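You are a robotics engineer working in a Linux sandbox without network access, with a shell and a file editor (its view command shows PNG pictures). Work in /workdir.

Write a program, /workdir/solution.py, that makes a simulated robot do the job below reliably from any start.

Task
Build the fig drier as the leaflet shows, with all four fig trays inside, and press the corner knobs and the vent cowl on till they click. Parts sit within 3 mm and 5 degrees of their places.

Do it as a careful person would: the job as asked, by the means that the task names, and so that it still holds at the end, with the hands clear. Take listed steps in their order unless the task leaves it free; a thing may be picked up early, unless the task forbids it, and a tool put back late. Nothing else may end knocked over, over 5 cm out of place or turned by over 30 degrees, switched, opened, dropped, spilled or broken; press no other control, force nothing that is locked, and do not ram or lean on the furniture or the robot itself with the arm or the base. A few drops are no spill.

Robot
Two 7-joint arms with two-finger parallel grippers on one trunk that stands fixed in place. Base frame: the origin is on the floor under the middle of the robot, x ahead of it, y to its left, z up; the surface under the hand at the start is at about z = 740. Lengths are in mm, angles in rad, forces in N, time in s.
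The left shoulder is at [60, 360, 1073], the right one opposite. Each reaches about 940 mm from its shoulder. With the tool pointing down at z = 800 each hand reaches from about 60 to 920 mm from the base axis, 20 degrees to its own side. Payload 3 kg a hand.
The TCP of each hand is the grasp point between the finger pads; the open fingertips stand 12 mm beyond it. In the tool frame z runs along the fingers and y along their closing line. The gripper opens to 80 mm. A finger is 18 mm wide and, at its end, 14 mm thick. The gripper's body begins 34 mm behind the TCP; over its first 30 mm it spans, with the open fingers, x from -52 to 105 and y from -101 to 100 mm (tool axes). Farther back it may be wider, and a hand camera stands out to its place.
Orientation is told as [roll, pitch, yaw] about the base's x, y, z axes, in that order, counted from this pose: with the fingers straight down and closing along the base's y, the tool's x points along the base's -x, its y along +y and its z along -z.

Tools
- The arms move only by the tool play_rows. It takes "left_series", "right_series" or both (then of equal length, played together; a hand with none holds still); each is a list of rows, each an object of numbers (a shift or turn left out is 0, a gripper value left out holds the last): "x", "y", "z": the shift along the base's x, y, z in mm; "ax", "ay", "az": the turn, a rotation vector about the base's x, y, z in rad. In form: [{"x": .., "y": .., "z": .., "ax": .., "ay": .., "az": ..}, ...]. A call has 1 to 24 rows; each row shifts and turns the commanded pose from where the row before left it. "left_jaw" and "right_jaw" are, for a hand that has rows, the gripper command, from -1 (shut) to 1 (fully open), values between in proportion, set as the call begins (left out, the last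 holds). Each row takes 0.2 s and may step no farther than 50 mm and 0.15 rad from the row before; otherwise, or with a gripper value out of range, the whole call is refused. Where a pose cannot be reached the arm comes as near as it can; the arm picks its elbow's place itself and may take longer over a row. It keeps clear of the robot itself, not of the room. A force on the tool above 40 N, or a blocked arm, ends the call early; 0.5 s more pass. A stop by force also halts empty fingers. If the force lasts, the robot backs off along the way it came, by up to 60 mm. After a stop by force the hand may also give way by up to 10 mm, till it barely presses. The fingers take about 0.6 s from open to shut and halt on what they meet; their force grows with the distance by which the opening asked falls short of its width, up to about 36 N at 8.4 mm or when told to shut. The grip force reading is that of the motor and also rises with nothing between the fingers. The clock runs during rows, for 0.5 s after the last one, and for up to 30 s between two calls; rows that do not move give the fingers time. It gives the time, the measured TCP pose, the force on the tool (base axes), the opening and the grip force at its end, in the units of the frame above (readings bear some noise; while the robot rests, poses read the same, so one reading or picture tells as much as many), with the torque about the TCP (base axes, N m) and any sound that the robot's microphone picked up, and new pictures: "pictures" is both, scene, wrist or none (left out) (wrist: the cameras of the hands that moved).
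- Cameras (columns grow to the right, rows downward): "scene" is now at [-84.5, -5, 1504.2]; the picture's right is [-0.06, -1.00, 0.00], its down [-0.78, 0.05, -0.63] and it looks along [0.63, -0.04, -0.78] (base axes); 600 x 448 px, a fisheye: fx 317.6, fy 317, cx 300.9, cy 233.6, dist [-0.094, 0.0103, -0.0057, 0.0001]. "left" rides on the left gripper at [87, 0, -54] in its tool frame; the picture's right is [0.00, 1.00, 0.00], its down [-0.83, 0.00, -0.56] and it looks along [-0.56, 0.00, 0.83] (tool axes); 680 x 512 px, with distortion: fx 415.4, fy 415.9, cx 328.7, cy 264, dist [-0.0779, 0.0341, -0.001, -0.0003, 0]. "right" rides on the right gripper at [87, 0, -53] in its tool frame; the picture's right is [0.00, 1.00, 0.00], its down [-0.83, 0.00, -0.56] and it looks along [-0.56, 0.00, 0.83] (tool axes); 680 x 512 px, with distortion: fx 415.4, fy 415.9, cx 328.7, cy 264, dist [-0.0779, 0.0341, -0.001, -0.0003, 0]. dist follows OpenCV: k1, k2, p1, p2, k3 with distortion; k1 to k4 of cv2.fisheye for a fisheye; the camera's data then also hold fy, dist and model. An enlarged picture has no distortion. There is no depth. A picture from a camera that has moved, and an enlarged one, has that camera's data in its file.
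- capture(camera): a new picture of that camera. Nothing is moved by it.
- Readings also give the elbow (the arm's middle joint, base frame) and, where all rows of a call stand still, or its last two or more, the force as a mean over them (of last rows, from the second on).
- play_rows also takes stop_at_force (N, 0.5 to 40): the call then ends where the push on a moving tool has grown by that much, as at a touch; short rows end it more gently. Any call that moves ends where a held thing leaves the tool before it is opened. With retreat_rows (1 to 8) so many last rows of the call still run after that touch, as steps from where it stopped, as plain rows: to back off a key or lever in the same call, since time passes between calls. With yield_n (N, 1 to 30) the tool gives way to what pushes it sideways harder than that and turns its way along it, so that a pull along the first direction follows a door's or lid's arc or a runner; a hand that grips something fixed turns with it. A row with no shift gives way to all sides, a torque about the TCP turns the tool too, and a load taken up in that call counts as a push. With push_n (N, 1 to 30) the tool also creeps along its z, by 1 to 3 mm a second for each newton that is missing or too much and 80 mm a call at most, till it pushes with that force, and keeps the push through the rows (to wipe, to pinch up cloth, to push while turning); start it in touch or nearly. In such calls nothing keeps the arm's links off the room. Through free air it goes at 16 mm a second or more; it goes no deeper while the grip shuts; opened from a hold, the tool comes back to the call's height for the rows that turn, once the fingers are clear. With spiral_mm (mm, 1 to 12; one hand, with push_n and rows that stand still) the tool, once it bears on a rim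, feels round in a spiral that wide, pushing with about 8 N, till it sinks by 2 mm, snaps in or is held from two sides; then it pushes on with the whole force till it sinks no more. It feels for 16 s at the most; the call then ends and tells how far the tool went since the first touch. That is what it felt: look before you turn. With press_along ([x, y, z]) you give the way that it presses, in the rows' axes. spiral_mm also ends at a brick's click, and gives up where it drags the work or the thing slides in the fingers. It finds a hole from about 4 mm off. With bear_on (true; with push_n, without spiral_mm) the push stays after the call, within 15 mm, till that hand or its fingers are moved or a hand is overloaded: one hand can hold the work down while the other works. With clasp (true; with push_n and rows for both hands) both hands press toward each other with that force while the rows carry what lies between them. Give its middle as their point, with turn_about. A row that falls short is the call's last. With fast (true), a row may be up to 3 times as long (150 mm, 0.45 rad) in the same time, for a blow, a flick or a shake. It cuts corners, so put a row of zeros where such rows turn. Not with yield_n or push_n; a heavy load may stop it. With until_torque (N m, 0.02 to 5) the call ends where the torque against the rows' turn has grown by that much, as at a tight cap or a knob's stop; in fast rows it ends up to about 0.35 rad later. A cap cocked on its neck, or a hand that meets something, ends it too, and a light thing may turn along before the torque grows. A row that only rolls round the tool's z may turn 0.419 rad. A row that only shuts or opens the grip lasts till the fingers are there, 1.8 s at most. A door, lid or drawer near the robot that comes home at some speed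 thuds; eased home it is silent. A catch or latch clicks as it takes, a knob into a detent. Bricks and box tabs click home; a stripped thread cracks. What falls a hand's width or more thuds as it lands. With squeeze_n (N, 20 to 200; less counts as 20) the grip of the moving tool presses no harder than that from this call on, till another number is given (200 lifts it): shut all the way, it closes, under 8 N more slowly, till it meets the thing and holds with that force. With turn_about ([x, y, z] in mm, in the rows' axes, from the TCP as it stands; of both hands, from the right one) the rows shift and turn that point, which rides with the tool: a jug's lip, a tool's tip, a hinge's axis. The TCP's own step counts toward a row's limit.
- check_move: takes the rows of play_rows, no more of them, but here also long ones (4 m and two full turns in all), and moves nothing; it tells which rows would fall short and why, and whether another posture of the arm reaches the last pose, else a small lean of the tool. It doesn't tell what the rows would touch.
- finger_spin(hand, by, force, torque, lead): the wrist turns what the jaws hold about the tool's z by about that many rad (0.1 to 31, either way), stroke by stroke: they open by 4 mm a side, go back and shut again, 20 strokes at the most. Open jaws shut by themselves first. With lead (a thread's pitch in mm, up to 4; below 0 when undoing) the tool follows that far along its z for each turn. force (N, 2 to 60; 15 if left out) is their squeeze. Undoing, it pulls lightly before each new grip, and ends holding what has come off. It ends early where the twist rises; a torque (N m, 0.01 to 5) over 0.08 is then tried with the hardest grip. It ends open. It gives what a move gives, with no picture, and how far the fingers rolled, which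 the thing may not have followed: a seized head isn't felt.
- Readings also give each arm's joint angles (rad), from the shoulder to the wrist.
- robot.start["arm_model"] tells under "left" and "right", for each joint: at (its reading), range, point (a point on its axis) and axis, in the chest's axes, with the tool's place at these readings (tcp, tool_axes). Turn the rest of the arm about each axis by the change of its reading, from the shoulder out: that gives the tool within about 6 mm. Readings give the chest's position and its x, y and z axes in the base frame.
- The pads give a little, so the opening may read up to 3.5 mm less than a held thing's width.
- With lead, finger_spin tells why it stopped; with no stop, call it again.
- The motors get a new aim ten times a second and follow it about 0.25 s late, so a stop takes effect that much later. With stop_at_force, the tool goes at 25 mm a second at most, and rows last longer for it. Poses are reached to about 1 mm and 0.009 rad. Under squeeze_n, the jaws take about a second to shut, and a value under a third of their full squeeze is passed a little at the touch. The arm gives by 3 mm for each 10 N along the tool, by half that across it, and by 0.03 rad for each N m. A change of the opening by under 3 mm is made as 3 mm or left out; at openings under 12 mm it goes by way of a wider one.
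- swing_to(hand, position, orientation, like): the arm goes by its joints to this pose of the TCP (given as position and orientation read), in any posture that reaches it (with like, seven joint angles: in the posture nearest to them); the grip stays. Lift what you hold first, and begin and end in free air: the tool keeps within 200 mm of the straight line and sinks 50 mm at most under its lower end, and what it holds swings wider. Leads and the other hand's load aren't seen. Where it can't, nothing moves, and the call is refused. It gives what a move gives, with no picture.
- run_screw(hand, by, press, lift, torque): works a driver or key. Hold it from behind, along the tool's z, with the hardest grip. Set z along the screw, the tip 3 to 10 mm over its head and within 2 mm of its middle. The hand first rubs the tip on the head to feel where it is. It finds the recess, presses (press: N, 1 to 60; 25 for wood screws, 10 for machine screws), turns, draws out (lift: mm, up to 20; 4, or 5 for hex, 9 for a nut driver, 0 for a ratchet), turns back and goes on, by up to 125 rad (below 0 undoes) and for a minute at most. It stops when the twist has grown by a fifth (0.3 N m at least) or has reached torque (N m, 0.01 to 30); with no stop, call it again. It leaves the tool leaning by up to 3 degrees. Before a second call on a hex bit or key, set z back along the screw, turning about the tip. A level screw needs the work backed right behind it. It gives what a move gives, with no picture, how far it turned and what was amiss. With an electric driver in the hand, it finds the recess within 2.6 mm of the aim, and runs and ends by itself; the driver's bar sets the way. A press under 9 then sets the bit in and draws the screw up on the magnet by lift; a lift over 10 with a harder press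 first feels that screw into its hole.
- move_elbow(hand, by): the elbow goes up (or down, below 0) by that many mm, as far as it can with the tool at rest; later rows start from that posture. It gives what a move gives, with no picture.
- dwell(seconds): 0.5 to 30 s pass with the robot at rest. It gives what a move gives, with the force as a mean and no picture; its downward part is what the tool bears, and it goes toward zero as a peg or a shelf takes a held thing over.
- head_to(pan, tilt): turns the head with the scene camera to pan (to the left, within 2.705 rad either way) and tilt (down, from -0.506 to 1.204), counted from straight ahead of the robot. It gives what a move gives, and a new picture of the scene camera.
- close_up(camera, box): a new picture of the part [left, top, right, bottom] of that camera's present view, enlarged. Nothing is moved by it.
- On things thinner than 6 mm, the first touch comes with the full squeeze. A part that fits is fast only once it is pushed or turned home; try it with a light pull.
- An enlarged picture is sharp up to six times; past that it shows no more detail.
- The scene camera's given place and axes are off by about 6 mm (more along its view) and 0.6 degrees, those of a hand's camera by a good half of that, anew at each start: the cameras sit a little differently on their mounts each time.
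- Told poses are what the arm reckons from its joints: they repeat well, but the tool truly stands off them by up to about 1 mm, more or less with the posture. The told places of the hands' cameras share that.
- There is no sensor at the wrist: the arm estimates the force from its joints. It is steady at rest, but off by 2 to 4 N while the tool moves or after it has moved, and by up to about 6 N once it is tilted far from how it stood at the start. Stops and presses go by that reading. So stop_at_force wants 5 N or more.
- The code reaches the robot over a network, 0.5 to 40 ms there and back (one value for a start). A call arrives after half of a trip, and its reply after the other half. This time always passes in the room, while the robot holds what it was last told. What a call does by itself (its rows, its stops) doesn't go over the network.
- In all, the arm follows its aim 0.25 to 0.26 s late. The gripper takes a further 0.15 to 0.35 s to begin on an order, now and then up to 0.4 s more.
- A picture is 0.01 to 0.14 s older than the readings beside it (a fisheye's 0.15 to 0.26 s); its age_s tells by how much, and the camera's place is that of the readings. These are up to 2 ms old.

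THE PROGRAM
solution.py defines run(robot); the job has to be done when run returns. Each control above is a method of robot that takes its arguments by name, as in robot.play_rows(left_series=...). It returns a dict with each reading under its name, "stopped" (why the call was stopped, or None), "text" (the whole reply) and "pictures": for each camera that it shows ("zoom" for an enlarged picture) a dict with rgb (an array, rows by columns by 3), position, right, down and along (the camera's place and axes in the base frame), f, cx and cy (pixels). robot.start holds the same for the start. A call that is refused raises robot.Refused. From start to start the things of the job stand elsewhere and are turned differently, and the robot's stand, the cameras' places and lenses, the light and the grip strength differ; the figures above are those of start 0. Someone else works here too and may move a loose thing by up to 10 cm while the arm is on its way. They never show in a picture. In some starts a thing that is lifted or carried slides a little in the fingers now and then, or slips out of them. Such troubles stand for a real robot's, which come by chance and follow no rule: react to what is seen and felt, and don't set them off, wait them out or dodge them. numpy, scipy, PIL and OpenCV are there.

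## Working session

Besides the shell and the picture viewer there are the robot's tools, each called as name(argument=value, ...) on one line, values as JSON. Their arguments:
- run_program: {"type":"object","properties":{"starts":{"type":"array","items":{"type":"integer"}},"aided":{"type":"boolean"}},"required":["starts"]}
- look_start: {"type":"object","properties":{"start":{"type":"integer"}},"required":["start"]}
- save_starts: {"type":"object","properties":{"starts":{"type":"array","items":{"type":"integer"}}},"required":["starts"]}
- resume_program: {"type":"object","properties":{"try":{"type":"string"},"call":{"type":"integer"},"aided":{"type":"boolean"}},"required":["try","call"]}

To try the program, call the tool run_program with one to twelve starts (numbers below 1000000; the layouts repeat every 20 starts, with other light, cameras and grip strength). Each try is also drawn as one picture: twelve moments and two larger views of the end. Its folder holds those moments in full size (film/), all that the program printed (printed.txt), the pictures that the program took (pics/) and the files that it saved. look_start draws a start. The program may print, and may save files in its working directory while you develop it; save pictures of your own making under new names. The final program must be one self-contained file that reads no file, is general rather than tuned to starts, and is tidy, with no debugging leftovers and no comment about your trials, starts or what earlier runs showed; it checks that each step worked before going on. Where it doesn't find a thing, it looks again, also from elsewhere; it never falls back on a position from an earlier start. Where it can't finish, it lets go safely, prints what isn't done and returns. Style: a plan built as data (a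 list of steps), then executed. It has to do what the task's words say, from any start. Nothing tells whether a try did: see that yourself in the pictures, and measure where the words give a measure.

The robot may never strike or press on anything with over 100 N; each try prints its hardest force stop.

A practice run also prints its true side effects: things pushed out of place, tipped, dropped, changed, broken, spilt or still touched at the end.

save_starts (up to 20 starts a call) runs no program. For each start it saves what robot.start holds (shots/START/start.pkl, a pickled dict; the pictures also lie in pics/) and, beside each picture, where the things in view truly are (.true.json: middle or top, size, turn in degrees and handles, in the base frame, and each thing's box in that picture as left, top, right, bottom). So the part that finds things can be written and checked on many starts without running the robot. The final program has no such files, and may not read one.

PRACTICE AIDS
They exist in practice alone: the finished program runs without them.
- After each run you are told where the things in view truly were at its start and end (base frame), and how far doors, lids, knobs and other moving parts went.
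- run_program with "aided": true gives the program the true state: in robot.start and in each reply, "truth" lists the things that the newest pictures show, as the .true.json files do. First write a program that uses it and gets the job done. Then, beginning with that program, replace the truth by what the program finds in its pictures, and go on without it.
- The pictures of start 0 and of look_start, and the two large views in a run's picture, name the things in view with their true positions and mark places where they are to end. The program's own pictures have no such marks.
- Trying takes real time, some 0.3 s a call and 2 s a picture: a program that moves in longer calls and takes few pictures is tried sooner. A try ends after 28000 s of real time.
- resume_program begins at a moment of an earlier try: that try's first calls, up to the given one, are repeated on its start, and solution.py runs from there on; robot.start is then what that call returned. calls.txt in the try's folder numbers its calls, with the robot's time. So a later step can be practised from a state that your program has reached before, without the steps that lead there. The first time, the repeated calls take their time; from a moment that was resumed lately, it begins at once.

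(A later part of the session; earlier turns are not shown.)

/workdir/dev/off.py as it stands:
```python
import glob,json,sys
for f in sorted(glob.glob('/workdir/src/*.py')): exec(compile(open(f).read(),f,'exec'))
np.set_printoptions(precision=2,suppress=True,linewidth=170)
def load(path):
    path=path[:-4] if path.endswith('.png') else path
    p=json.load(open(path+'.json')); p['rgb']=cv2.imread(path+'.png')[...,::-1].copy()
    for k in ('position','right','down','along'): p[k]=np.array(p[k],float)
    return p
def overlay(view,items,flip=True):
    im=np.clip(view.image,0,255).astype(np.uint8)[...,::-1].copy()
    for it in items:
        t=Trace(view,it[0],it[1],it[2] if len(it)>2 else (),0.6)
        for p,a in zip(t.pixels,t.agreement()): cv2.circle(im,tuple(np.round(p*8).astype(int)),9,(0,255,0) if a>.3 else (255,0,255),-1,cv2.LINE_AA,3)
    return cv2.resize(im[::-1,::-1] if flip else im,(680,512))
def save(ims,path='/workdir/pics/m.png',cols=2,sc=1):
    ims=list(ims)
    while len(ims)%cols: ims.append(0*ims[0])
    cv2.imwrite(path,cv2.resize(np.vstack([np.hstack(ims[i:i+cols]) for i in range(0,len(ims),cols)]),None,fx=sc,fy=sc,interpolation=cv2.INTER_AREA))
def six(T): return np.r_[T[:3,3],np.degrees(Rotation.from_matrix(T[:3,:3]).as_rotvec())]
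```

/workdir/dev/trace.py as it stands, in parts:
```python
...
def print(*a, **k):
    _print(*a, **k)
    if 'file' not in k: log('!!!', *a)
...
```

```bash
cd /workdir && cat src/80_builder.py
```

```text
# ---------------------------------------------------------------- the job

NUDGES = [(0.0, 0.0), (0.0, 0.0), (1.3, 0.0), (-1.3, 0.0), (0.0, 1.3), (0.0, -1.3)]
HINDRANCES = {KNOBS: 250, COWLS: 250, TRAYS: 250, ROOFS: 800}  # what it is worth, in mm of way, to leave them be


class Builder(Handler):
    """Builds the drier."""

    def __init__(self, robot):
        super().__init__(robot)
        self.measured = []

    # Getting ready

    def look_round(self):
        self.survey(self.head_views(), (ROOFS, BASES, RACKS, TRAYS))

    def calibrate(self, hand, kind):
        arm = getattr(self, hand)
        part = max(self.find(kind), key=lambda part: arm.slack(part.pose))
        if not self.visit(arm, part):
            raise Setback(f"the {kind.name} is not where it was")
        self.calibrate_hand(arm, part)
        self.measured.append(part)

    def take_stock(self):
        self.table_z = float(np.mean([part.pose[2, 3] for part in self.measured]))
        views = self.calibrate_head(self.head_views(), self.measured)
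        self.survey(views, ON_TABLE)
        self.known_area = self.free_area(views)

    # Getting a part into a hand that can bring it to its seat

    def placings(self, arm, kind, seat, grip, spare=6.0, base=None):
        """The poses on the base, each with its way in, by which the arm can seat a part that it holds by this grip."""
        if not grip.seats or kind is TRAYS and arm is self.right:
            return
        base = self.base.pose if base is None else base
        found = [(pose, entry) for pose in ([seat] if kind is TRAYS else kind.spun(seat)) for entry in kind.entries
                 if all(arm.reaches(base @ pose @ shift @ grip.pose, spare) for shift in (entry[0], entry[-1], kind.last))]
        for pose, entry in sorted(found, key=lambda placing: arm.strain(base @ placing[0] @ placing[1][0] @ grip.pose)):
            if tilt_of(grip.pose) < 0.05 or self.is_clear(arm, base @ pose @ grip.pose, grip.opening, self.obstacles()):
                yield pose, entry

    def best_hold(self, kind, places, seat):
        """The hold, if any, by which one of some parts goes straight from its place to the seat."""
        options = []
        for arm, grip in itertools.product(self.arms, kind.grips):
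            for pose, _ in itertools.islice(self.placings(arm, kind, seat, grip), 1):
                strain = arm.strain(self.base.pose @ pose @ grip.pose)
                options += [(strain + self.cost(hold) + 0.05 * apart(place, self.base.pose), hold)
                            for part, place in places.items() for hold in self.holds(arm, part, place, [grip])]
        return next(iter(self.open_holds([hold for _, hold in sorted(options, key=lambda option: option[0])])), None)

    def routes(self, giver, kind, held, seat, passes):
        """Hand-overs (grip, pose) that bring a part to a hand that can seat it, at once or by a further one."""
        for grip in (grip for grip in kind.grips if not grip.pinch and grip.cost <= 100):
            if any(self.placings(giver.mate, kind, seat, grip)) if passes == 1 else not grip.seats:
                poses = self.meetings(giver, kind, held, grip)
                if poses and (passes == 1 or any(self.routes(giver.mate, kind, grip.pose, seat, 1))):
                    yield from ((grip, pose) for pose in poses[:4])

    def pass_on(self, arm, seat):
        """Hands the held part over toward a hand that can seat it; returns whether there was a way."""
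        self.withdraw(arm.mate, arm.mate.rest)
        for passes in (1, 2):
            for grip, pose in self.routes(arm, arm.load.kind, inverse(arm.lie), seat, passes):
                if self.can_go((arm, pose @ inverse(arm.lie)), (arm.mate, pose @ grip.pose)):
                    self.hand_over(arm, grip, pose)
                    return True
        return False

    def bring_nearer(self, part, seat):
        """Moves a part on toward a pose from which it can go to the seat; returns whether there was a way."""
        kind = part.kind
        if kind.marks:
            return self.shift(part, (spot for spot in self.free_spots(part, [self.base.pose])
                                     if self.best_hold(kind, {part: spot}, seat)))
        for hold in self.all_holds(part):
            if self.is_open(hold) and any(any(self.routes(hold.arm, kind, hold.grip.pose, seat, passes)) for passes in (1, 2)):
                self.pick(hold)
                return True
        return False

    def fetch(self, kind, seat):
        """Picks up a part for the seat or brings one nearer. One that has strayed goes first."""
        for stray in (True, False):
            parts = [part for part in self.find(kind) if part.stray == stray]
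            hold = parts and self.best_hold(kind, {part: part.pose for part in parts}, seat)
            if hold:
                self.pick(hold)
            if hold or any(self.bring_nearer(part, seat) for part in parts):
                return
        raise Setback(f"no {kind.name} can be reached")

    def take(self, kind, seat):
        """Returns an arm that holds a part for this seat."""
        for _ in range(10):
            arm = self.left if self.left.load else self.right
            if not arm.load:
                self.fetch(kind, seat)
            elif any(self.placings(arm, kind, seat, arm.grip, 2)) and not (kind.marks and arm.tries > 1):
                arm.tries += 1
                return arm
            elif kind.marks or not self.pass_on(arm, seat):
                self.put_back(arm)
        raise Setback(f"no {kind.name} could be taken")

    # The base

    def is_workable(self, base, spare):
        """Whether the arms reach all that they have to build on a base in this pose."""
        jobs = [(FRAMES, NEAR_SEAT), (FRAMES, FAR_SEAT), (SCREENS, BACK_SEAT), (SCREENS, FRONT_SEAT),
                (TRAYS, TRAY_SEATS[0]), (TRAYS, TRAY_SEATS[-1]), (ROOFS, ROOF_SEAT)]
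        return all(any(any(self.placings(self.left if kind is TRAYS else self.right, kind, seat, grip, spare, base))
                       for grip in kind.grips[:2]) for kind, seat in jobs)

    def track(self, *stops):
        """The base's poses on its way through these stops."""
        return [at(*(share * (end - start)[:3, 3])) @ start
                for start, end in zip((self.base.pose, *stops), stops) for share in np.linspace(0, 1, 9)]

    def in_the_way(self, stops, spare):
        backs = [inverse(pose) for pose in self.track(*stops)]
        found = []
        for part in self.standing(self.base):
            if part.holder is not self.base and any(apart(part.pose, stop) < 300 for stop in (self.base.pose, *stops)):
                points = moved(part.pose, part.kind.shape.points[::4])
                gaps = [BASE.gap(moved(back, points)) for back in backs]
                if min(gaps) < min(spare, gaps[0] - 1) or gaps[-1] < part.kind.room + spare - 8:
                    found.append(part)
        return found

    def last_chances(self):
        """For each small part that is hemmed in now, the ways to take it once the rack is empty."""
        rack = self.all_of(RACKS)[0].points()
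        for part in (*self.all_of(KNOBS), *self.all_of(COWLS)):
            if not any(self.is_open(hold) for arm in self.arms for hold in self.holds(arm, part, part.pose, part.kind.grips)):
                yield [hold for hold in self.all_holds(part) if self.is_clear_hold(hold, rack, 1.0)]

    def choose_site(self):
        """The stops on the base's way to the handiest place to build at, and the parts that have to make way."""
        base, options = self.base.pose, []
        edge = self.known_area[0, 0] + base[0, 3] - self.base.points()[:, 0].min()
        for x, y in itertools.product(np.arange(edge - 20, 760, 10), base[1, 3] + np.arange(-120, 121, 10)):
            site = at(x, y, base[2, 3], yaw_of(base))
            beyond = sum(self.right.slack(site @ raised(seat, 30)) < 15 for seat in KNOB_SEATS)
            cost = apart(site, base) + 5 * max(0.0, edge - x) + 50 * beyond
            options += [(cost, [site]), (cost + 60, [at(base[0, 3] - x) @ site, site])]
        best, chances = (math.inf, None, []), list(filter(None, self.last_chances()))
        for cost, stops in sorted(options, key=lambda option: option[0]):
            if cost < best[0] and self.is_workable(stops[-1], 22):
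                hindrances = self.in_the_way(stops, 12)
                cost += sum(HINDRANCES.get(part.kind, math.inf) for part in hindrances)
                drier = moved(stops[-1], WHOLE_DRIER.skin)
                if cost < best[0]:
                    cost += sum(400 for holds in chances if not any(self.is_clear_hold(hold, drier, 6.0) for hold in holds))
                    best = min(best, (cost, stops, hindrances), key=lambda option: option[0])
        if best[1] is None:
            raise Setback("there is no room to build the drier")
        return best[1:]

    def is_handy(self, part, place, site):
        """Whether a part in this place can be picked up to be built in, even with the whole drier at the site."""
        points = np.vstack([moved(site, WHOLE_DRIER.skin), self.all_of(RACKS)[0].points()])
        return any(self.is_clear_hold(hold, points, 5.0)
                   for arm in ([self.left] if part.kind is TRAYS else self.arms) for grip in part.kind.grips if grip.seats
                   for hold in self.holds(arm, part, place, [grip]))

    def move_aside(self, part, track):
        return self.shift(part, (spot for spot in self.free_spots(part, track) if self.is_handy(part, spot, track[-1])))

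    def make_room(self, track):
        """Moves one of the trays farther out, toward the table's left corners; returns whether there was a way."""
        def remoteness(pose):
            return pose[1, 3] + abs(pose[0, 3] - self.known_area[:, 0].mean())

        for tray in sorted(self.find(TRAYS), key=lambda tray: -remoteness(tray.pose)):
            spots = [spot for spot in self.free_spots(tray, track) if remoteness(spot) > remoteness(tray.pose) + 25]
            if self.shift(tray, (spot for spot in sorted(spots, key=remoteness, reverse=True)
                                 if self.is_handy(tray, spot, track[-1]))):
                return True
        return False

    def gather(self, *stops):
        """Brings out, while they can be reached, the parts that the drier would hide at the end of these stops."""
        self.empty_hands()
        track = self.track(*stops) or [self.base.pose]
        for part in (*self.find(TRAYS), *self.find(KNOBS), *self.find(COWLS)):
            for _ in range(2):
                if self.is_handy(part, part.pose, track[-1]) or part.lost or not self.move_aside(part, track):
                    break

    def clear_site(self, landmark=None):
        """Looks at the base, or at a part on it, and moves away what is in its way; returns the stops on that way."""
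        self.empty_hands()
        for _ in range(10):
            base, = self.find(BASES)
            if self.visit(self.nearer_arm(base), landmark or base):
                stops, hindrances = self.choose_site()
                if not hindrances:
                    self.gather(*stops)
                    self.building = True
                    return stops
                track = self.track(*stops)
                if not (any(self.move_aside(part, track) for part in hindrances) or self.make_room(track)):
                    raise Setback(f"there is no room for the {hindrances[0].kind.name}")
        raise Setback("the way for the base cannot be cleared")

    def draw_base(self, frame, stop):
        """Takes hold of a side frame that is pegged into the base and slides the base to the stop by it."""
        way = (stop - self.base.pose)[:3, 3]
        heading = unit(way)
        holds = [hold for hold in self.all_holds(frame) if hold.grip.seats and hold.arm.reaches(at(*way) @ hold.hand)]
        holds.sort(key=lambda hold: self.cost(hold) + 10 * hold.hand[:3, 3] @ heading)
        hold = next(filter(self.is_open, holds), None)  # at its trailing end, or else it would tip out of the holes
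        if hold is None:
            raise Setback("the base cannot be reached")
        arm = hold.arm
        arm.set_jaws(hold.grip.opening)
        self.travel(arm, backed(hold.hand, 35))
        self.close_on(arm, frame, hold.grip)
        start = arm.pose
        braced = start @ rolled(0.14 * np.cross(heading, UP) @ start[:3, 0])  # this keeps the frame upright
        try:
            arm.move(at(*way / 4) @ braced, at(*way) @ braced, stride=5, stop_at_force=15)
            arm.go(at(*(arm.pose - start)[:3, 3]) @ start)
            arm.let_go()
        finally:
            self.put_at(self.base, at(*(arm.pose - start)[:2, 3]) @ self.base.pose)
        arm.lift(35)
        self.overlook(arm, self.base)
        frame.pose = self.base.pose @ frame.seat
        self.measure(arm, frame)

    def site_base(self, seat):
        """Draws the base, by the side frame in this seat, to where the arms reach all of the drier."""
        for count in range(6):
            frame = self.build_in(FRAMES, seat, Builder.stand_in)
            stops = self.clear_site(frame)
            if apart(stops[-1], self.base.pose) < (30 if count else 5) and self.is_workable(self.base.pose, 12) \
                    and not self.in_the_way([self.base.pose], 4):
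                return
            self.draw_base(frame, stops[0])
        raise Setback("the base is not within reach")

    # Putting a part in

    def line_up(self, arm, seat):
        """Brings the held part before its seat and measures both; returns its pose on the base and its way in."""
        kind = arm.load.kind
        for _ in range(5):
            pose, entry = next(self.placings(arm, kind, seat, arm.grip, 2), (None, None))
            if pose is None:
                raise Setback(f"the {kind.name} cannot be brought to its place")
            start = pose @ at(*entry[0][:3, 3]) @ kind.hover
            goal = self.base.pose @ start @ inverse(arm.lie)
            self.travel(arm, goal if apart(arm.pose, goal) < 30 else self.overhead(arm, goal))
            offset = (self.measure(arm, arm.load) - start)[:3, 3]
            if np.linalg.norm(offset[:2]) < 8 and offset[2] < 40:
                return pose, entry
        raise Setback(f"the {kind.name} cannot be lined up")

    def engage(self, arm, seat):
        """Brings the held part some way into its seat; returns the pose on the base that it is to have."""
        for nudge in NUDGES:
            pose, entry = self.line_up(arm, seat)
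            way = [self.base.pose @ at(*nudge) @ pose @ shift @ inverse(arm.lie) for shift in entry]
            arm.settle(way[0], arm.lie[:3, 3])
            arm.move(*way[1:], start=way[0], stride=3.0 if arm.load.kind is TRAYS else 1.5, stop_at_force=10)
            error = step_of(inverse(pose @ entry[-1]) @ self.measure(arm, arm.load))
            if np.linalg.norm(error[:2]) < 4 and error[2] < 2.5 and np.linalg.norm(error[3:5]) < 0.04:
                return pose
            back = self.shift_to(arm, pose @ entry[0] @ at(y=22)) if arm.load.kind is TRAYS else (0, 0, 15)
            arm.go(at(*back) @ arm.pose, stride=8)
            self.locate(arm.mate, self.base)
        raise Setback(f"the {arm.load.kind.name} does not go in")

    def shift_to(self, arm, pose):
        """The shift that takes the held part to a pose on the base."""
        return (self.base.pose @ pose - arm.held())[:3, 3]

    def stand_in(self, arm, seat):
        """Lowers a side frame, a screen or the roof into its seat and lets go."""
        part, pose = arm.load, self.engage(arm, seat)
        for _ in range(4):
            if part.kind is SCREENS:
                arm.settle(raised(self.base.pose @ pose, -self.shift_to(arm, pose)[2]) @ inverse(arm.lie))
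            above_trays = self.base.pose[2, 3] + TRAY_SEATS[-1][2, 3] + TRAY_HEIGHT + FINGERTIP + 3
            depth = self.shift_to(arm, pose)[2] - 1.0
            if seat is FRONT_SEAT:
                depth = max(depth, above_trays - arm.pose[2, 3])
            if not arm.feel((0, 0, depth), 10, stride=4):
                break
            self.measure(arm, part)
            if self.lacks(part, seat) < 5:
                break
        else:
            arm.go(self.overhead(arm, arm.pose), stride=10)
            raise Setback(f"the {part.kind.name} jams")
        arm.let_go().pose = self.base.pose @ pose
        arm.lift(30)
        self.measure(arm, part)

    def slide_in(self, arm, seat):
        """Slides a tray in on its runners as far as the hand goes and lets go."""
        self.engage(arm, seat)
        if arm.feel(self.shift_to(arm, raised(seat @ TRAYS.last, 4)), 8, stride=5):
            if np.linalg.norm(self.shift_to(arm, seat @ TRAYS.last)) > 8:
                arm.go(at(*self.shift_to(arm, seat @ TRAYS.entries[0][0] @ at(y=22))) @ arm.pose, stride=10)
                raise Setback("the tray catches on the frames")
        arm.feel((0, 0, self.shift_to(arm, seat)[2]), 6, stride=1.5)
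        part = arm.let_go()
        part.pose = self.base.pose @ seat @ at(y=(inverse(self.base.pose) @ part.pose)[1, 3])
        arm.lift(18)
        arm.go(self.behind_tray(seat, self.lacks(part, seat) + 8, 18), stride=20)

    def set_on(self, arm, seat):
        """Sets a knob on its peg or the cowl in its collar and lets go."""
        arm.clicked = False
        pose = self.engage(arm, seat)
        for force in (6, 14):
            arm.feel((0, 0, self.shift_to(arm, pose)[2] + 1.0), force, stride=1.5)
            if force > 6:
                self.measure(arm, arm.load)
            if self.shift_to(arm, pose)[2] > -5.5:
                break
        else:  # it would fall off
            arm.lift(20)
            self.put_back(arm)
            raise Setback("it sticks on the way in")
        part = arm.let_go()
        part.pose, part.clicked = self.base.pose @ raised(pose, 2), arm.clicked
        arm.go(backed(arm.pose, 30), stride=10)

    # Bringing it home

    def seating(self, part, seat):
        """Of the poses on the base in which a part fills the seat, the one nearest to its own."""
        return min(part.kind.spun(seat), key=lambda pose: misfit_of(self.base.pose @ pose, part.pose)[1])

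    def lacks(self, part, seat):
        """How far a part still has to go into the seat; without end if it is not on its way in."""
        kind, on_base, pose = part.kind, inverse(self.base.pose) @ part.pose, self.seating(part, seat)
        x, y, z = moved(on_base, kind.top) - moved(pose, kind.top)
        across, along, most = (z, y, 60) if kind is TRAYS else (y, z, 12)
        straight = tilt_of(on_base) < 0.15 if kind.round else misfit_of(on_base, pose)[1] < 0.08
        return along if straight and math.hypot(x, across) < 4 and -4 < along < most else math.inf

    def behind_tray(self, seat, distance, height=0.0):
        """The left hand's pose with the back of an open finger at a tray that stands out this far."""
        poses = [self.base.pose @ seat @ at(0, distance + TRAY_DEPTH / 2 + FINGER_BACK, TRAY_HEIGHT + height, yaw)
                 for yaw in (0, math.pi)]
        return min(poses, key=lambda pose: abs(self.left.roll(pose)))

    def push_tray(self, part, seat):
        """Pushes a tray that lies on its runners to the middle, the last few millimetres by sight."""
        arm, out, inward = self.left, self.lacks(part, seat), -self.base.pose[:3, 1]
        self.travel(arm, self.behind_tray(seat, out + 8, 18))
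        arm.set_jaws(80)
        arm.settle(self.behind_tray(seat, out + 6))
        stride = out + 2.5
        for _ in range(4):
            arm.feel(stride * inward, 8, stride=4)
            reached = (self.behind_tray(seat, 0) - arm.pose)[:3, 3] @ inward
            part.pose = self.base.pose @ seat @ at(y=min(reached, out))
            self.measure(arm, part)
            out = self.lacks(part, seat)
            stride = out + 0.5
            if not 0.4 < out < 10:
                break
        back = at(*(-5 * inward)) @ arm.pose
        arm.go(back, raised(back, 60), stride=15)

    def press_on(self, part):
        """Presses the shut fingertips on the top of a part: firmly where it is to click."""
        top, points = moved(part.pose, part.kind.top), self.obstacles(part)
        options = [(arm, at(*top, yaw_of(arm.pose) + turn) @ pitched(lean) @ at(-7 * np.sign(lean), 0, FINGERTIP + 4))
                   for arm in self.arms for turn in turns(12) for lean in (0, 0.15, -0.15, 0.3, -0.3)]
        for arm, pose in sorted(options, key=lambda option: 200 * tilt_of(option[1])
                                + misfit_of(option[1], option[0].pose) @ (1, 50)):
            if arm.reaches(raised(pose, 15), 3) and self.is_clear(arm, pose, 0, points):
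                break
        else:
            raise Setback(f"the {part.kind.name} cannot be reached")
        self.travel(arm, raised(pose, 12))
        arm.set_jaws(0)
        arm.settle(raised(pose, 6))
        arm.feel((0, 0, -25), 6, stride=2)
        arm.lift(arm.press(28 if part.kind.round else 8) + 25)
        part.clicked = part.kind.round and arm.clicked
        if not part.clicked:
            arm.set_jaws(80)
            self.measure(arm, part)

    def build_in(self, kind, seat, put_in):
        """Puts a part in its seat, unless it is there already, brings it home and returns it."""
        self.find(kind)
        part = next((part for part in self.standing() if part.kind is kind and not part.doubts
                     and self.lacks(part, seat) < math.inf), None)
        if part is None:
            arm = self.take(kind, seat)
            part = arm.load
            put_in(self, arm, seat)
        for count in range(4):
            lack = self.lacks(part, seat)
            if part.clicked or ((count > 1 and lack < 0.8) if kind.round else lack < 1.7):
                part.holder, part.seat = self.base, self.seating(part, seat)
                part.pose = self.base.pose @ part.seat
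                return part
            if lack == math.inf:
                break
            self.push_tray(part, seat) if kind is TRAYS else self.press_on(part)
        part.stray, part.doubts, part.lost = True, 1, kind.round
        raise Setback(f"the {kind.name} does not sit in its place")

    def empty_hands(self):
        for arm in self.arms:
            if arm.load:
                self.put_back(arm)

    def finish(self):
        self.empty_hands()
        self.park()
```

```bash
cd /workdir && cat dev/lg.sh dev/mk.sh; dev/lg.sh 037_start32 3 20 '!!!|part corner|inspect|lost|recover|=====' | cut -c1-220 | head -90
```

```text
#!/bin/bash
# lg.sh run from to [grep]
sed -n "/===== $2 /,/===== $3 /p" /workdir/runs/$1*/log.txt | grep -E "${4:-.}" | sed -E 's/\] F \[/ F[/; s/, / /g; s/ +/ /g; s/ t[0-9.]+ / /' | cut -c1-${W:-230}
#!/bin/bash
# usage: [DROPS="dict(frame=.5,screen=.5,tray=.2,roof=.3,knob=.3,cowl=.5,most=4,rows=(2,30))"] [SEED=n] mk.sh [stop step] [state file]   |  mk.sh final
cd /workdir
if [ "$1" = final ]; then cat src/*.py > solution.py; else
( cat src/*.py dev/trace.py; echo "STOP, DROPS, SEED = ${1:-99}, ${DROPS:-None}, ${SEED:-0}"; if [ -n "$2" ]; then echo "RESUME = '/workdir/$2'"; else echo "RESUME = None"; fi ) > solution.py; fi
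python3 -m py_compile solution.py && rm -rf __pycache__
55 ===== 3 take stock of the parts 98s
93 part corner knob [ 762.31 -561.98 739.18 146.57] true [764.0 -563.0] z740.0 yaw121.0 tilt0
93 part corner knob [ 599.82 -387.13 739.22 150.72] true [601.0 -389.0] z740.0 yaw172.0 tilt0
93 part corner knob [ 741.7 -393.76 739.22 154.72] true [742.0 -394.0] z740.0 yaw171.0 tilt0
93 part corner knob [ 650.36 431.55 739.42 -148.7 ] true [855.0 -142.0] z740.0 yaw-80.0 tilt0
93 ===== 4 clear a place to build at 205s
113 views recover 7 from call 97 [593.7 -30.4 789.4]
130 views inspect 7 from call 113 [594.3 -29.6 744.4]
130 !!! inspect fig tray True q [47.2 46.8 25.7 25.4] mid [593.4 -30.4 748.4] tilt 0 true [594.0 -31.0] z740.0 yaw-84.0 tilt0 29s
139 !!! clear a place to build at: the fig tray is not where it was
155 views recover 7 from call 139 [593.4 -30.4 789.4]
170 views inspect 7 from call 155 [601.0 51.1 745.4]
170 !!! inspect fig tray True q [43.1 42.6 30.3 26.9] mid [600.6 51.4 749.6] tilt 0 true [601.0 50.0] z740.0 yaw-79.0 tilt0 23s
196 ===== 5 peg the nearer side frame into the base 379s
223 ===== 6 draw the base within reach 423s
247 ===== 7 peg the other side frame into the base 468s
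272 ===== 8 bring out the parts that the drier would hide 504s
272 ===== 9 slide the back screen down 504s
303 ===== 10 slide fig tray 1 in 553s
340 ===== 11 slide fig tray 2 in 598s
376 ===== 12 slide fig tray 3 in 641s
410 ===== 13 slide fig tray 4 in 682s
444 ===== 14 slide the front screen down 729s
474 ===== 15 set the roof on the pegs 780s
499 ===== 16 press corner knob 1 on till it clicks 808s
530 ===== 17 press corner knob 2 on till it clicks 862s
544 views recover 5 from call 534 [650.4 431.6 789.4]
561 views inspect 7 from call 544 [659.2 177.2 815.4]
561 !!! inspect corner knob False q [25.6 25.0 22.5 22.1] mid [661.6 166.2 811.1] tilt 80 true [589.0 78.0] z908.0 yaw-147.0 tilt0 42s
572 views inspect 5 from call 561 [696.5 177.6 815.2]
572 !!! inspect corner knob False q [34.2 31.5 25.6 24.5] mid [682.0 153.9 794.2] tilt 73 true [589.0 78.0] z908.0 yaw-147.0 tilt0 36s
583 views inspect 5 from call 572 [648.1 177.5 931.5]
583 !!! inspect corner knob False q [39.6 37.7 37.6 37.3] mid [638.5 155.7 926.7] tilt 90 true [589.0 78.0] z908.0 yaw-147.0 tilt0 32s
592 views recover 4 from call 583 [722.5 520.0 789.4]
601 views inspect 4 from call 592 [746.6 770.2 767.7]
601 !!! inspect corner knob False q [37.6 33.8 32.7 32.1] mid [736.9 759.8 756.0] tilt 69 true [589.0 78.0] z908.0 yaw-147.0 tilt0 21s
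607 views inspect 3 from call 601 [839.6 662.9 741.5]
607 !!! inspect corner knob False q [44.5 43.4 42.4 37.2] mid [815.4 661.0 737.8] tilt 89 true [589.0 78.0] z908.0 yaw-147.0 tilt0 19s
615 views recover 4 from call 607 [722.5 180.0 789.4]
627 views inspect 5 from call 615 [707.8 -20.3 921.3]
627 !!! inspect corner knob False q [30.4 29.2 27.7 27.0] mid [737.8 -21.2 926.3] tilt 65 true [589.0 78.0] z908.0 yaw-147.0 tilt0 30s
638 views recover 5 from call 627 [722.5 -180.0 789.4]
645 views inspect 3 from call 638 [855.0 -139.8 751.7]
645 !!! inspect corner knob True q [64.6 63.9 63.6 63.4] mid [854.9 -140.5 744.9] tilt 179 true [855.0 -142.0] z740.0 yaw-80.0 tilt0 16s
680 ===== 18 press corner knob 3 on till it clicks 1161s
709 ===== 19 press corner knob 4 on till it clicks 1192s
709 !!! press corner knob 4 on till it clicks: no corner knob can be reached
709 !!! press corner knob 4 on till it clicks: no corner knob can be reached
709 !!! press corner knob 4 on till it clicks: no corner knob can be reached
709 !!! press corner knob 4 on till it clicks: no corner knob can be reached
709 !!! press corner knob 4 on till it clicks: no corner knob can be reached
709 !!! press corner knob 4 on till it clicks: no corner knob can be reached
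709 !!! press corner knob 4 on till it clicks: no corner knob can be reached
709 !!! press corner knob 4 on till it clicks: no corner knob can be reached
709 !!! press corner knob 4 on till it clicks: no corner knob can be reached
709 !!! press corner knob 4 on till it clicks: no corner knob can be reached
709 !!! FAILED at 19 press corner knob 4 on till it clicks
```

```bash
cd /workdir && ls runs/037_start32 | head -30; ls runs/037_start32/pics | head -80; dev/lg.sh 037_start32 3 4 | cut -c1-200 | head -90
```

```text
calls.txt
film
film.png
found0131.pkl
found0171.pkl
found0647.pkl
hunt0113.pkl
hunt0155.pkl
hunt0544.pkl
hunt0592.pkl
hunt0615.pkl
hunt0638.pkl
insp0130.pkl
insp0170.pkl
insp0561.pkl
insp0572.pkl
insp0583.pkl
insp0601.pkl
insp0607.pkl
insp0627.pkl
insp0645.pkl
log.txt
lost0097.pkl
lost0139.pkl
lost0534.pkl
measures.pkl
o0028_ROOF0.jpg
o0043_TRAY0.jpg
o0062_KNOB0.jpg
o0064_KNOB0.jpg
000_left.json
000_left.png
000_right.json
000_right.png
000_scene.json
000_scene.png
004_scene.json
004_scene.png
005_zoom.json
005_zoom.png
006_zoom.json
006_zoom.png
007_zoom.json
007_zoom.png
010_zoom.json
010_zoom.png
012_zoom.json
012_zoom.png
015_zoom.json
015_zoom.png
017_zoom.json
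017_zoom.png
020_zoom.json
020_zoom.png
022_zoom.json
022_zoom.png
026_zoom.json
026_zoom.png
029_zoom.json
029_zoom.png
031_zoom.json
031_zoom.png
035_zoom.json
035_zoom.png
038_zoom.json
038_zoom.png
040_zoom.json
040_zoom.png
043_zoom.json
043_zoom.png
045_zoom.json
045_zoom.png
048_zoom.json
048_zoom.png
050_zoom.json
050_zoom.png
054_zoom.json
054_zoom.png
056_zoom.json
056_zoom.png
059_zoom.json
059_zoom.png
061_zoom.json
061_zoom.png
064_zoom.json
064_zoom.png
066_zoom.json
066_zoom.png
068_zoom.json
068_zoom.png
071_scene.json
071_scene.png
072_zoom.json
072_zoom.png
073_zoom.json
073_zoom.png
074_zoom.json
074_zoom.png
077_zoom.json
077_zoom.png
079_zoom.json
079_zoom.png
081_zoom.json
081_zoom.png
085_zoom.json
085_zoom.png
089_zoom.json
089_zoom.png
091_zoom.json
091_zoom.png
55 ===== 3 take stock of the parts 98s
56 cross<withdraw l 23 [-351.3 185.1 85.8] -> [329.3 619.2 1049.9] [0.004 -0.002 0.0 F[-0.3 -0.6 0.4] w 79.9 
60 fit candidates<calibrate_head ROOF q=0.89 [628.2 -226.4 740.1 -0.0 -0.2 85.8] d [-0.2 0.2 0.6 -0.1 -0.1 0.7] true [625.0 -243.0] z740.0 yaw-94.0 tilt0
61 cross<travel r 12 [372.1 58.8 -78.9] -> [702.0 -563.2 971.9] [-0.005 0.003 0.005 F[0.2 2.1 -1.9] w 79.9 
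62 fit candidates<visit KNOB q=0.49 [762.3 -562.0 739.2 -0.0 -0.0 179.3] d [1.3 -0.3 -0.3 -0.0 0.0 0.0] true [764.0 -563.0] z740.0 yaw121.0 tilt0
62 fit candidates<visit KNOB q=0.29 [841.7 -654.2 739.4 -0.0 0.0 158.0] d [4.5 1.2 -0.1 -0.0 0.0 0.0] true [764.0 -563.0] z740.0 yaw121.0 tilt0
62 fit candidates<visit KNOB q=0.21 [818.4 -648.6 739.4 0.0 0.0 156.2] d [0.6 -2.1 -0.0 0.0 -0.0 0.0] true [764.0 -563.0] z740.0 yaw121.0 tilt0
62 fit candidates<visit KNOB q=0.38 [865.8 -665.5 739.3 0.0 0.0 157.8] d [4.9 1.7 -0.1 0.0 -0.0 0.0] true [764.0 -563.0] z740.0 yaw121.0 tilt0
63 cross<travel r 8 [-163. 175.7 -0.4] -> [539.2 -387.0 970.4] [0.002 0.0 0.004 F[0.2 1.3 -0.9] w 79.9 
64 fit candidates<visit KNOB q=0.58 [599.8 -387.1 739.2 -0.0 0.0 178.7] d [0.2 -0.7 -0.2 0.0 0.0 0.0] true [601.0 -389.0] z740.0 yaw172.0 tilt0
64 fit candidates<visit KNOB q=0.29 [721.5 -393.6 739.4 0.0 0.0 177.8] d [2.5 -1.0 -0.1 0.0 -0.0 0.0] true [742.0 -394.0] z740.0 yaw171.0 tilt0
65 cross<travel r 5 [141.2 -5.6 1.1] -> [680.6 -392.8 971.6] [-0.002 0.004 -0.005 F[0.0 1.5 -0.6] w 79.9 
66 fit candidates<visit KNOB q=0.54 [741.7 -393.8 739.2 -0.0 -0.0 178.3] d [0.3 0.1 -0.2 -0.0 0.0 0.0] true [742.0 -394.0] z740.0 yaw171.0 tilt0
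67 cross<withdraw r 13 [-350.6 -227.2 78.4] -> [329.6 -619.2 1050.1] [0.002 -0.01 -0.002 F[1.2 2.0 0.1] w 79.9 
68 cross<travel l 10 [ 256.2 -185.4 -78.4] -> [585.9 433.0 971.6] [0.003 0.0 -0.003 F[-1.1 -2.0 0.0] w 79.9 
69 fit candidates<visit KNOB q=0.37 [650.4 431.6 739.4 -0.0 -0.0 177.9] d [-0.5 -0.9 -0.0 -0.0 0.0 0.0] true [855.0 -142.0] z740.0 yaw-80.0 tilt0
69 fit candidates<visit KNOB q=0.39 [594.1 418.0 739.5 -0.0 0.0 169.0] d [0.2 0.1 0.0 0.0 0.0 -0.0] true [855.0 -142.0] z740.0 yaw-80.0 tilt0
69 fit candidates<visit KNOB q=0.31 [605.3 450.8 739.5 0.0 -0.0 -172.8] d [2.0 -1.3 0.0 0.0 0.0 -0.0] true [855.0 -142.0] z740.0 yaw-80.0 tilt0
69 fit candidates<visit KNOB q=0.44 [702.6 443.6 739.4 0.0 0.0 -177.6] d [3.2 1.1 -0.0 -0.0 0.0 -0.0] true [855.0 -142.0] z740.0 yaw-80.0 tilt0
69 fit candidates<visit KNOB q=0.33 [673.9 379.0 739.5 0.0 -0.0 161.2] d [0.6 -1.4 0.0 -0.0 -0.0 -0.0] true [855.0 -142.0] z740.0 yaw-80.0 tilt0
69 fit candidates<visit KNOB q=0.28 [628.3 480.2 739.5 0.0 0.0 -161.0] d [1.0 -0.1 0.0 0.0 0.0 -0.0] true [855.0 -142.0] z740.0 yaw-80.0 tilt0
69 fit candidates<visit KNOB q=0.36 [690.5 411.6 739.4 0.0 -0.0 173.0] d [-0.1 1.3 -0.0 -0.0 -0.0 0.0] true [855.0 -142.0] z740.0 yaw-80.0 tilt0
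70 cross<withdraw l 10 [-255.9 187. 78.4] -> [329.1 620.7 1049.7] [-0.002 0.0 0.002 F[-0.3 -1.0 -0.7] w 79.9 
71 cross<travel r 12 [381.5 136.5 -78.6] -> [711.2 -483.2 971.4] [-0.002 0.003 0.002 F[-0.9 0.8 -2.0] w 79.9 
72 fit candidates<visit COWL q=0.74 [770.8 -482.9 739.2 -0.0 -0.0 179.6] d [-4.7 1.5 -0.2 -0.0 0.0 0.0] true [772.0 -484.0] z740.0 yaw130.0 tilt0
72 fit candidates<visit COWL q=0.18 [867.0 -535.0 739.4 -0.0 -0.0 167.7] d [3.9 1.3 -0.1 -0.0 0.0 0.0] true [772.0 -484.0] z740.0 yaw130.0 tilt0
73 cross<travel r 4 [-11.2 43.2 68.6] -> [700.8 -439.3 1038.9] [-0.002 0.003 0.002 F[-1.0 0.7 -0.3] w 79.9 
75 cross<travel r 7 [-200.8 -0.7 1.1] -> [499.6 -439.7 1041.1] [0.0 -0.004 -0.005 F[1.1 0.1 -0.7] w 79.9 
77 cross<travel r 10 [200.4 239.7 -1.1] -> [699.8 -201.1 1039.3] [0.002 0.005 0.002 F[-0.3 0.1 -0.8] w 79.9 
79 cross<travel r 7 [-199.8 1.1 0.7] -> [500.2 -199.4 1040.4] [0.002 -0.005 0.002 F[-0.2 1.4 -0.2] w 79.9 
81 cross<travel r 12 [ 199.8 -360.6 -0.4] -> [700.9 -561.0 1040.6] [0.0 0.006 0.8 F[-1.0 2.5 -2.1] w 79.9 
83 cross<travel r 7 [-200.9 1. -0.6] -> [499.6 -559.0 1040.5] [-0.007 -0.004 0.799 F[0.4 2.1 -1.3] w 79.9 
85 cross<withdraw r 7 [-169.6 -61. 9.5] -> [329.9 -620.7 1049.3] [0.005 0.0 -0.002 F[0.2 2.5 0.0] w 79.9 
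86 cross<travel l 21 [ 370.9 -620.7 -9.7] -> [700.8 0.4 1039.3] [0.003 0.003 -0.497 F[-0.6 -1.9 1.0] w 79.9 
88 cross<travel l 7 [-200.8 -0.4 0.7] -> [499.2 0.5 1040.6] [-0.005 -0.002 -0.504 F[-0.9 -1.3 0.8] w 79.9 
90 cross<travel l 10 [200.8 229.5 -0.6] -> [700.1 230.1 1039.0] [0.0 0.0 0.0 F[-1.1 -1.0 -0.1] w 79.9 
92 cross<travel l 7 [-200.1 -0.1 1. ] -> [500.2 228.9 1040.6] [0.0 -0.002 -0.002 F[-2.0 -1.2 0.7] w 79.9 
93 fit free_area<take_stock TABLE q=0.73 [506.3 2.5 741.6 0.1 0.1 0.0] d [-3.7 2.5 2.1 0.1 0.1 0.0] 
93 part drier roof [ 623.08 -241.05 739.72 85.9 ] true [625.0 -243.0] z740.0 yaw-94.0 tilt0
93 part drier base [789.32 1.61 740.29 89.41] true [792.0 -1.0] z740.0 yaw-91.0 tilt0
93 part rack [ 825.01 -251.16 736.19 89.87] 
93 part side frame [ 824.82 -336.66 758.19 89.87] true [835.0 -334.0] z748.0 yaw-90.0 tilt0
93 part side frame [ 825.19 -175.66 758.19 -90.13] true [835.0 -186.0] z748.0 yaw90.0 tilt0
93 part fly screen [ 824.96 -276.16 741.19 89.87] true [835.0 -280.0] z745.0 yaw0.0 tilt0
93 part fly screen [ 825.07 -226.16 741.19 89.87] true [835.0 -230.0] z745.0 yaw0.0 tilt0
93 part fig tray [824.12 419.34 739.77 99.38] true [825.0 415.0] z740.0 yaw99.0 tilt0
93 part corner knob [ 762.31 -561.98 739.18 146.57] true [764.0 -563.0] z740.0 yaw121.0 tilt0
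93 part corner knob [ 599.82 -387.13 739.22 150.72] true [601.0 -389.0] z740.0 yaw172.0 tilt0
93 part corner knob [ 741.7 -393.76 739.22 154.72] true [742.0 -394.0] z740.0 yaw171.0 tilt0
93 part corner knob [ 650.36 431.55 739.42 -148.7 ] true [855.0 -142.0] z740.0 yaw-80.0 tilt0
93 part vent cowl [ 770.77 -482.89 739.22 150.84] true [772.0 -484.0] z740.0 yaw130.0 tilt0
93 part fig tray [593.67 -30.44 740.26 95.6 ] true [594.0 -31.0] z740.0 yaw-84.0 tilt0
93 part fig tray [672.96 241.51 739.76 86.59] true [671.0 240.0] z740.0 yaw-93.0 tilt0
93 part fig tray [646.44 430.83 740.38 153.03] true [646.0 429.0] z740.0 yaw153.0 tilt0
93 mounts [ 1.97 1.11 2.75 0.12 0.22 -0.13] [ 1.96 -2.04 0.45 -0.34 0.22 0.2 ] [ 5.5 1.32 -0.44 -0.21 0.5 -0.28]
93 ===== 4 clear a place to build at 205s
```

```bash
cd /workdir && cat dev/hd.py && cat dev/mt.py | head -40 && grep -n "" runs/037_start32/calls.txt | sed -n 68,76p | cut -c1-160; python3 - <<'E'
import cv2, numpy as np
ims=[cv2.imread(f'/workdir/runs/037_start32/pics/{n}_zoom.png') for n in ('072','073','074')]
print([i.shape for i in ims])
cv2.imwrite('/workdir/pics/m.png', np.hstack(ims))
E
```

```text
exec(open('/workdir/dev/off.py').read())
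import os,time;os.chdir('/tmp');exec(open('/workdir/dev/trace.py').read())
fit,adjust=_fit0,_adjust
def pk(path):
    d=pickle.load(open(glob.glob('/workdir/runs/'+path+'*')[0],'rb'));d['b'],d['part']=thawed(d['state']);d['views']=unpack(d['views']);return d
def picno(run,call):
    n=0
    for l in open(glob.glob('/workdir/runs/'+run+'*')[0]+'/calls.txt'):
        w=l.split()
        if w and w[0].isdigit() and int(w[0])<=call and ('close_up' in l or 'head_to' in l): n+=1
    return n
def state(run,n): return thawed(open(glob.glob('/workdir/runs/'+run+'*')[0]+f'/state{n:02d}.pkl','rb').read())[0]
def shot(run,call,arm): return View(load(sorted(glob.glob(glob.glob('/workdir/runs/'+run+'*')[0]+'/pics/*.png'),key=lambda f:int(f.split('/')[-1].split('_')[0]))[2+picno(run,call)]),arm.mount_error)
import sys,glob,cv2,numpy as np
# mt.py run cols scale n1 n2 ... (overlay numbers, or pN for raw picture N, or fN for film frame)
run=glob.glob('/workdir/runs/'+sys.argv[1]+'*')[0];cols=int(sys.argv[2]);sc=float(sys.argv[3]);ims=[]
for a in sys.argv[4:]:
    fs=sorted(glob.glob(f'{run}/pics/{int(a[1:]):03d}_*.png') if a[0]=='p' else glob.glob(f'{run}/film/{int(a[1:]):02d}*.png') if a[0]=='f' else glob.glob(f'{run}/o{int(a):04d}_*.jpg'))
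    for f in fs:
        im=cv2.imread(f)
        if a[0]=='p' and im.shape[1]==680: im=im[::-1,::-1]
        im=cv2.resize(im,(680,512)).copy();cv2.putText(im,f.split('/')[-1],(4,16),0,.55,(255,255,0),2);ims.append(im)
while len(ims)%cols: ims.append(0*ims[0])
cv2.imwrite('/workdir/pics/m.png',cv2.resize(np.vstack([np.hstack(ims[i:i+cols]) for i in range(0,len(ims),cols)]),None,fx=sc,fy=sc,interpolation=cv2.INTER_AREA))
68:68 123.8 s play_rows
69:69 123.8 s close_up
70:70 126.8 s play_rows
71:71 130.5 s play_rows
72:72 130.5 s close_up
73:73 133.3 s play_rows
74:74 133.3 s close_up
75:75 135.8 s play_rows
76:76 135.8 s close_up
[(600, 600, 3), (600, 600, 3), (600, 600, 3)]
```

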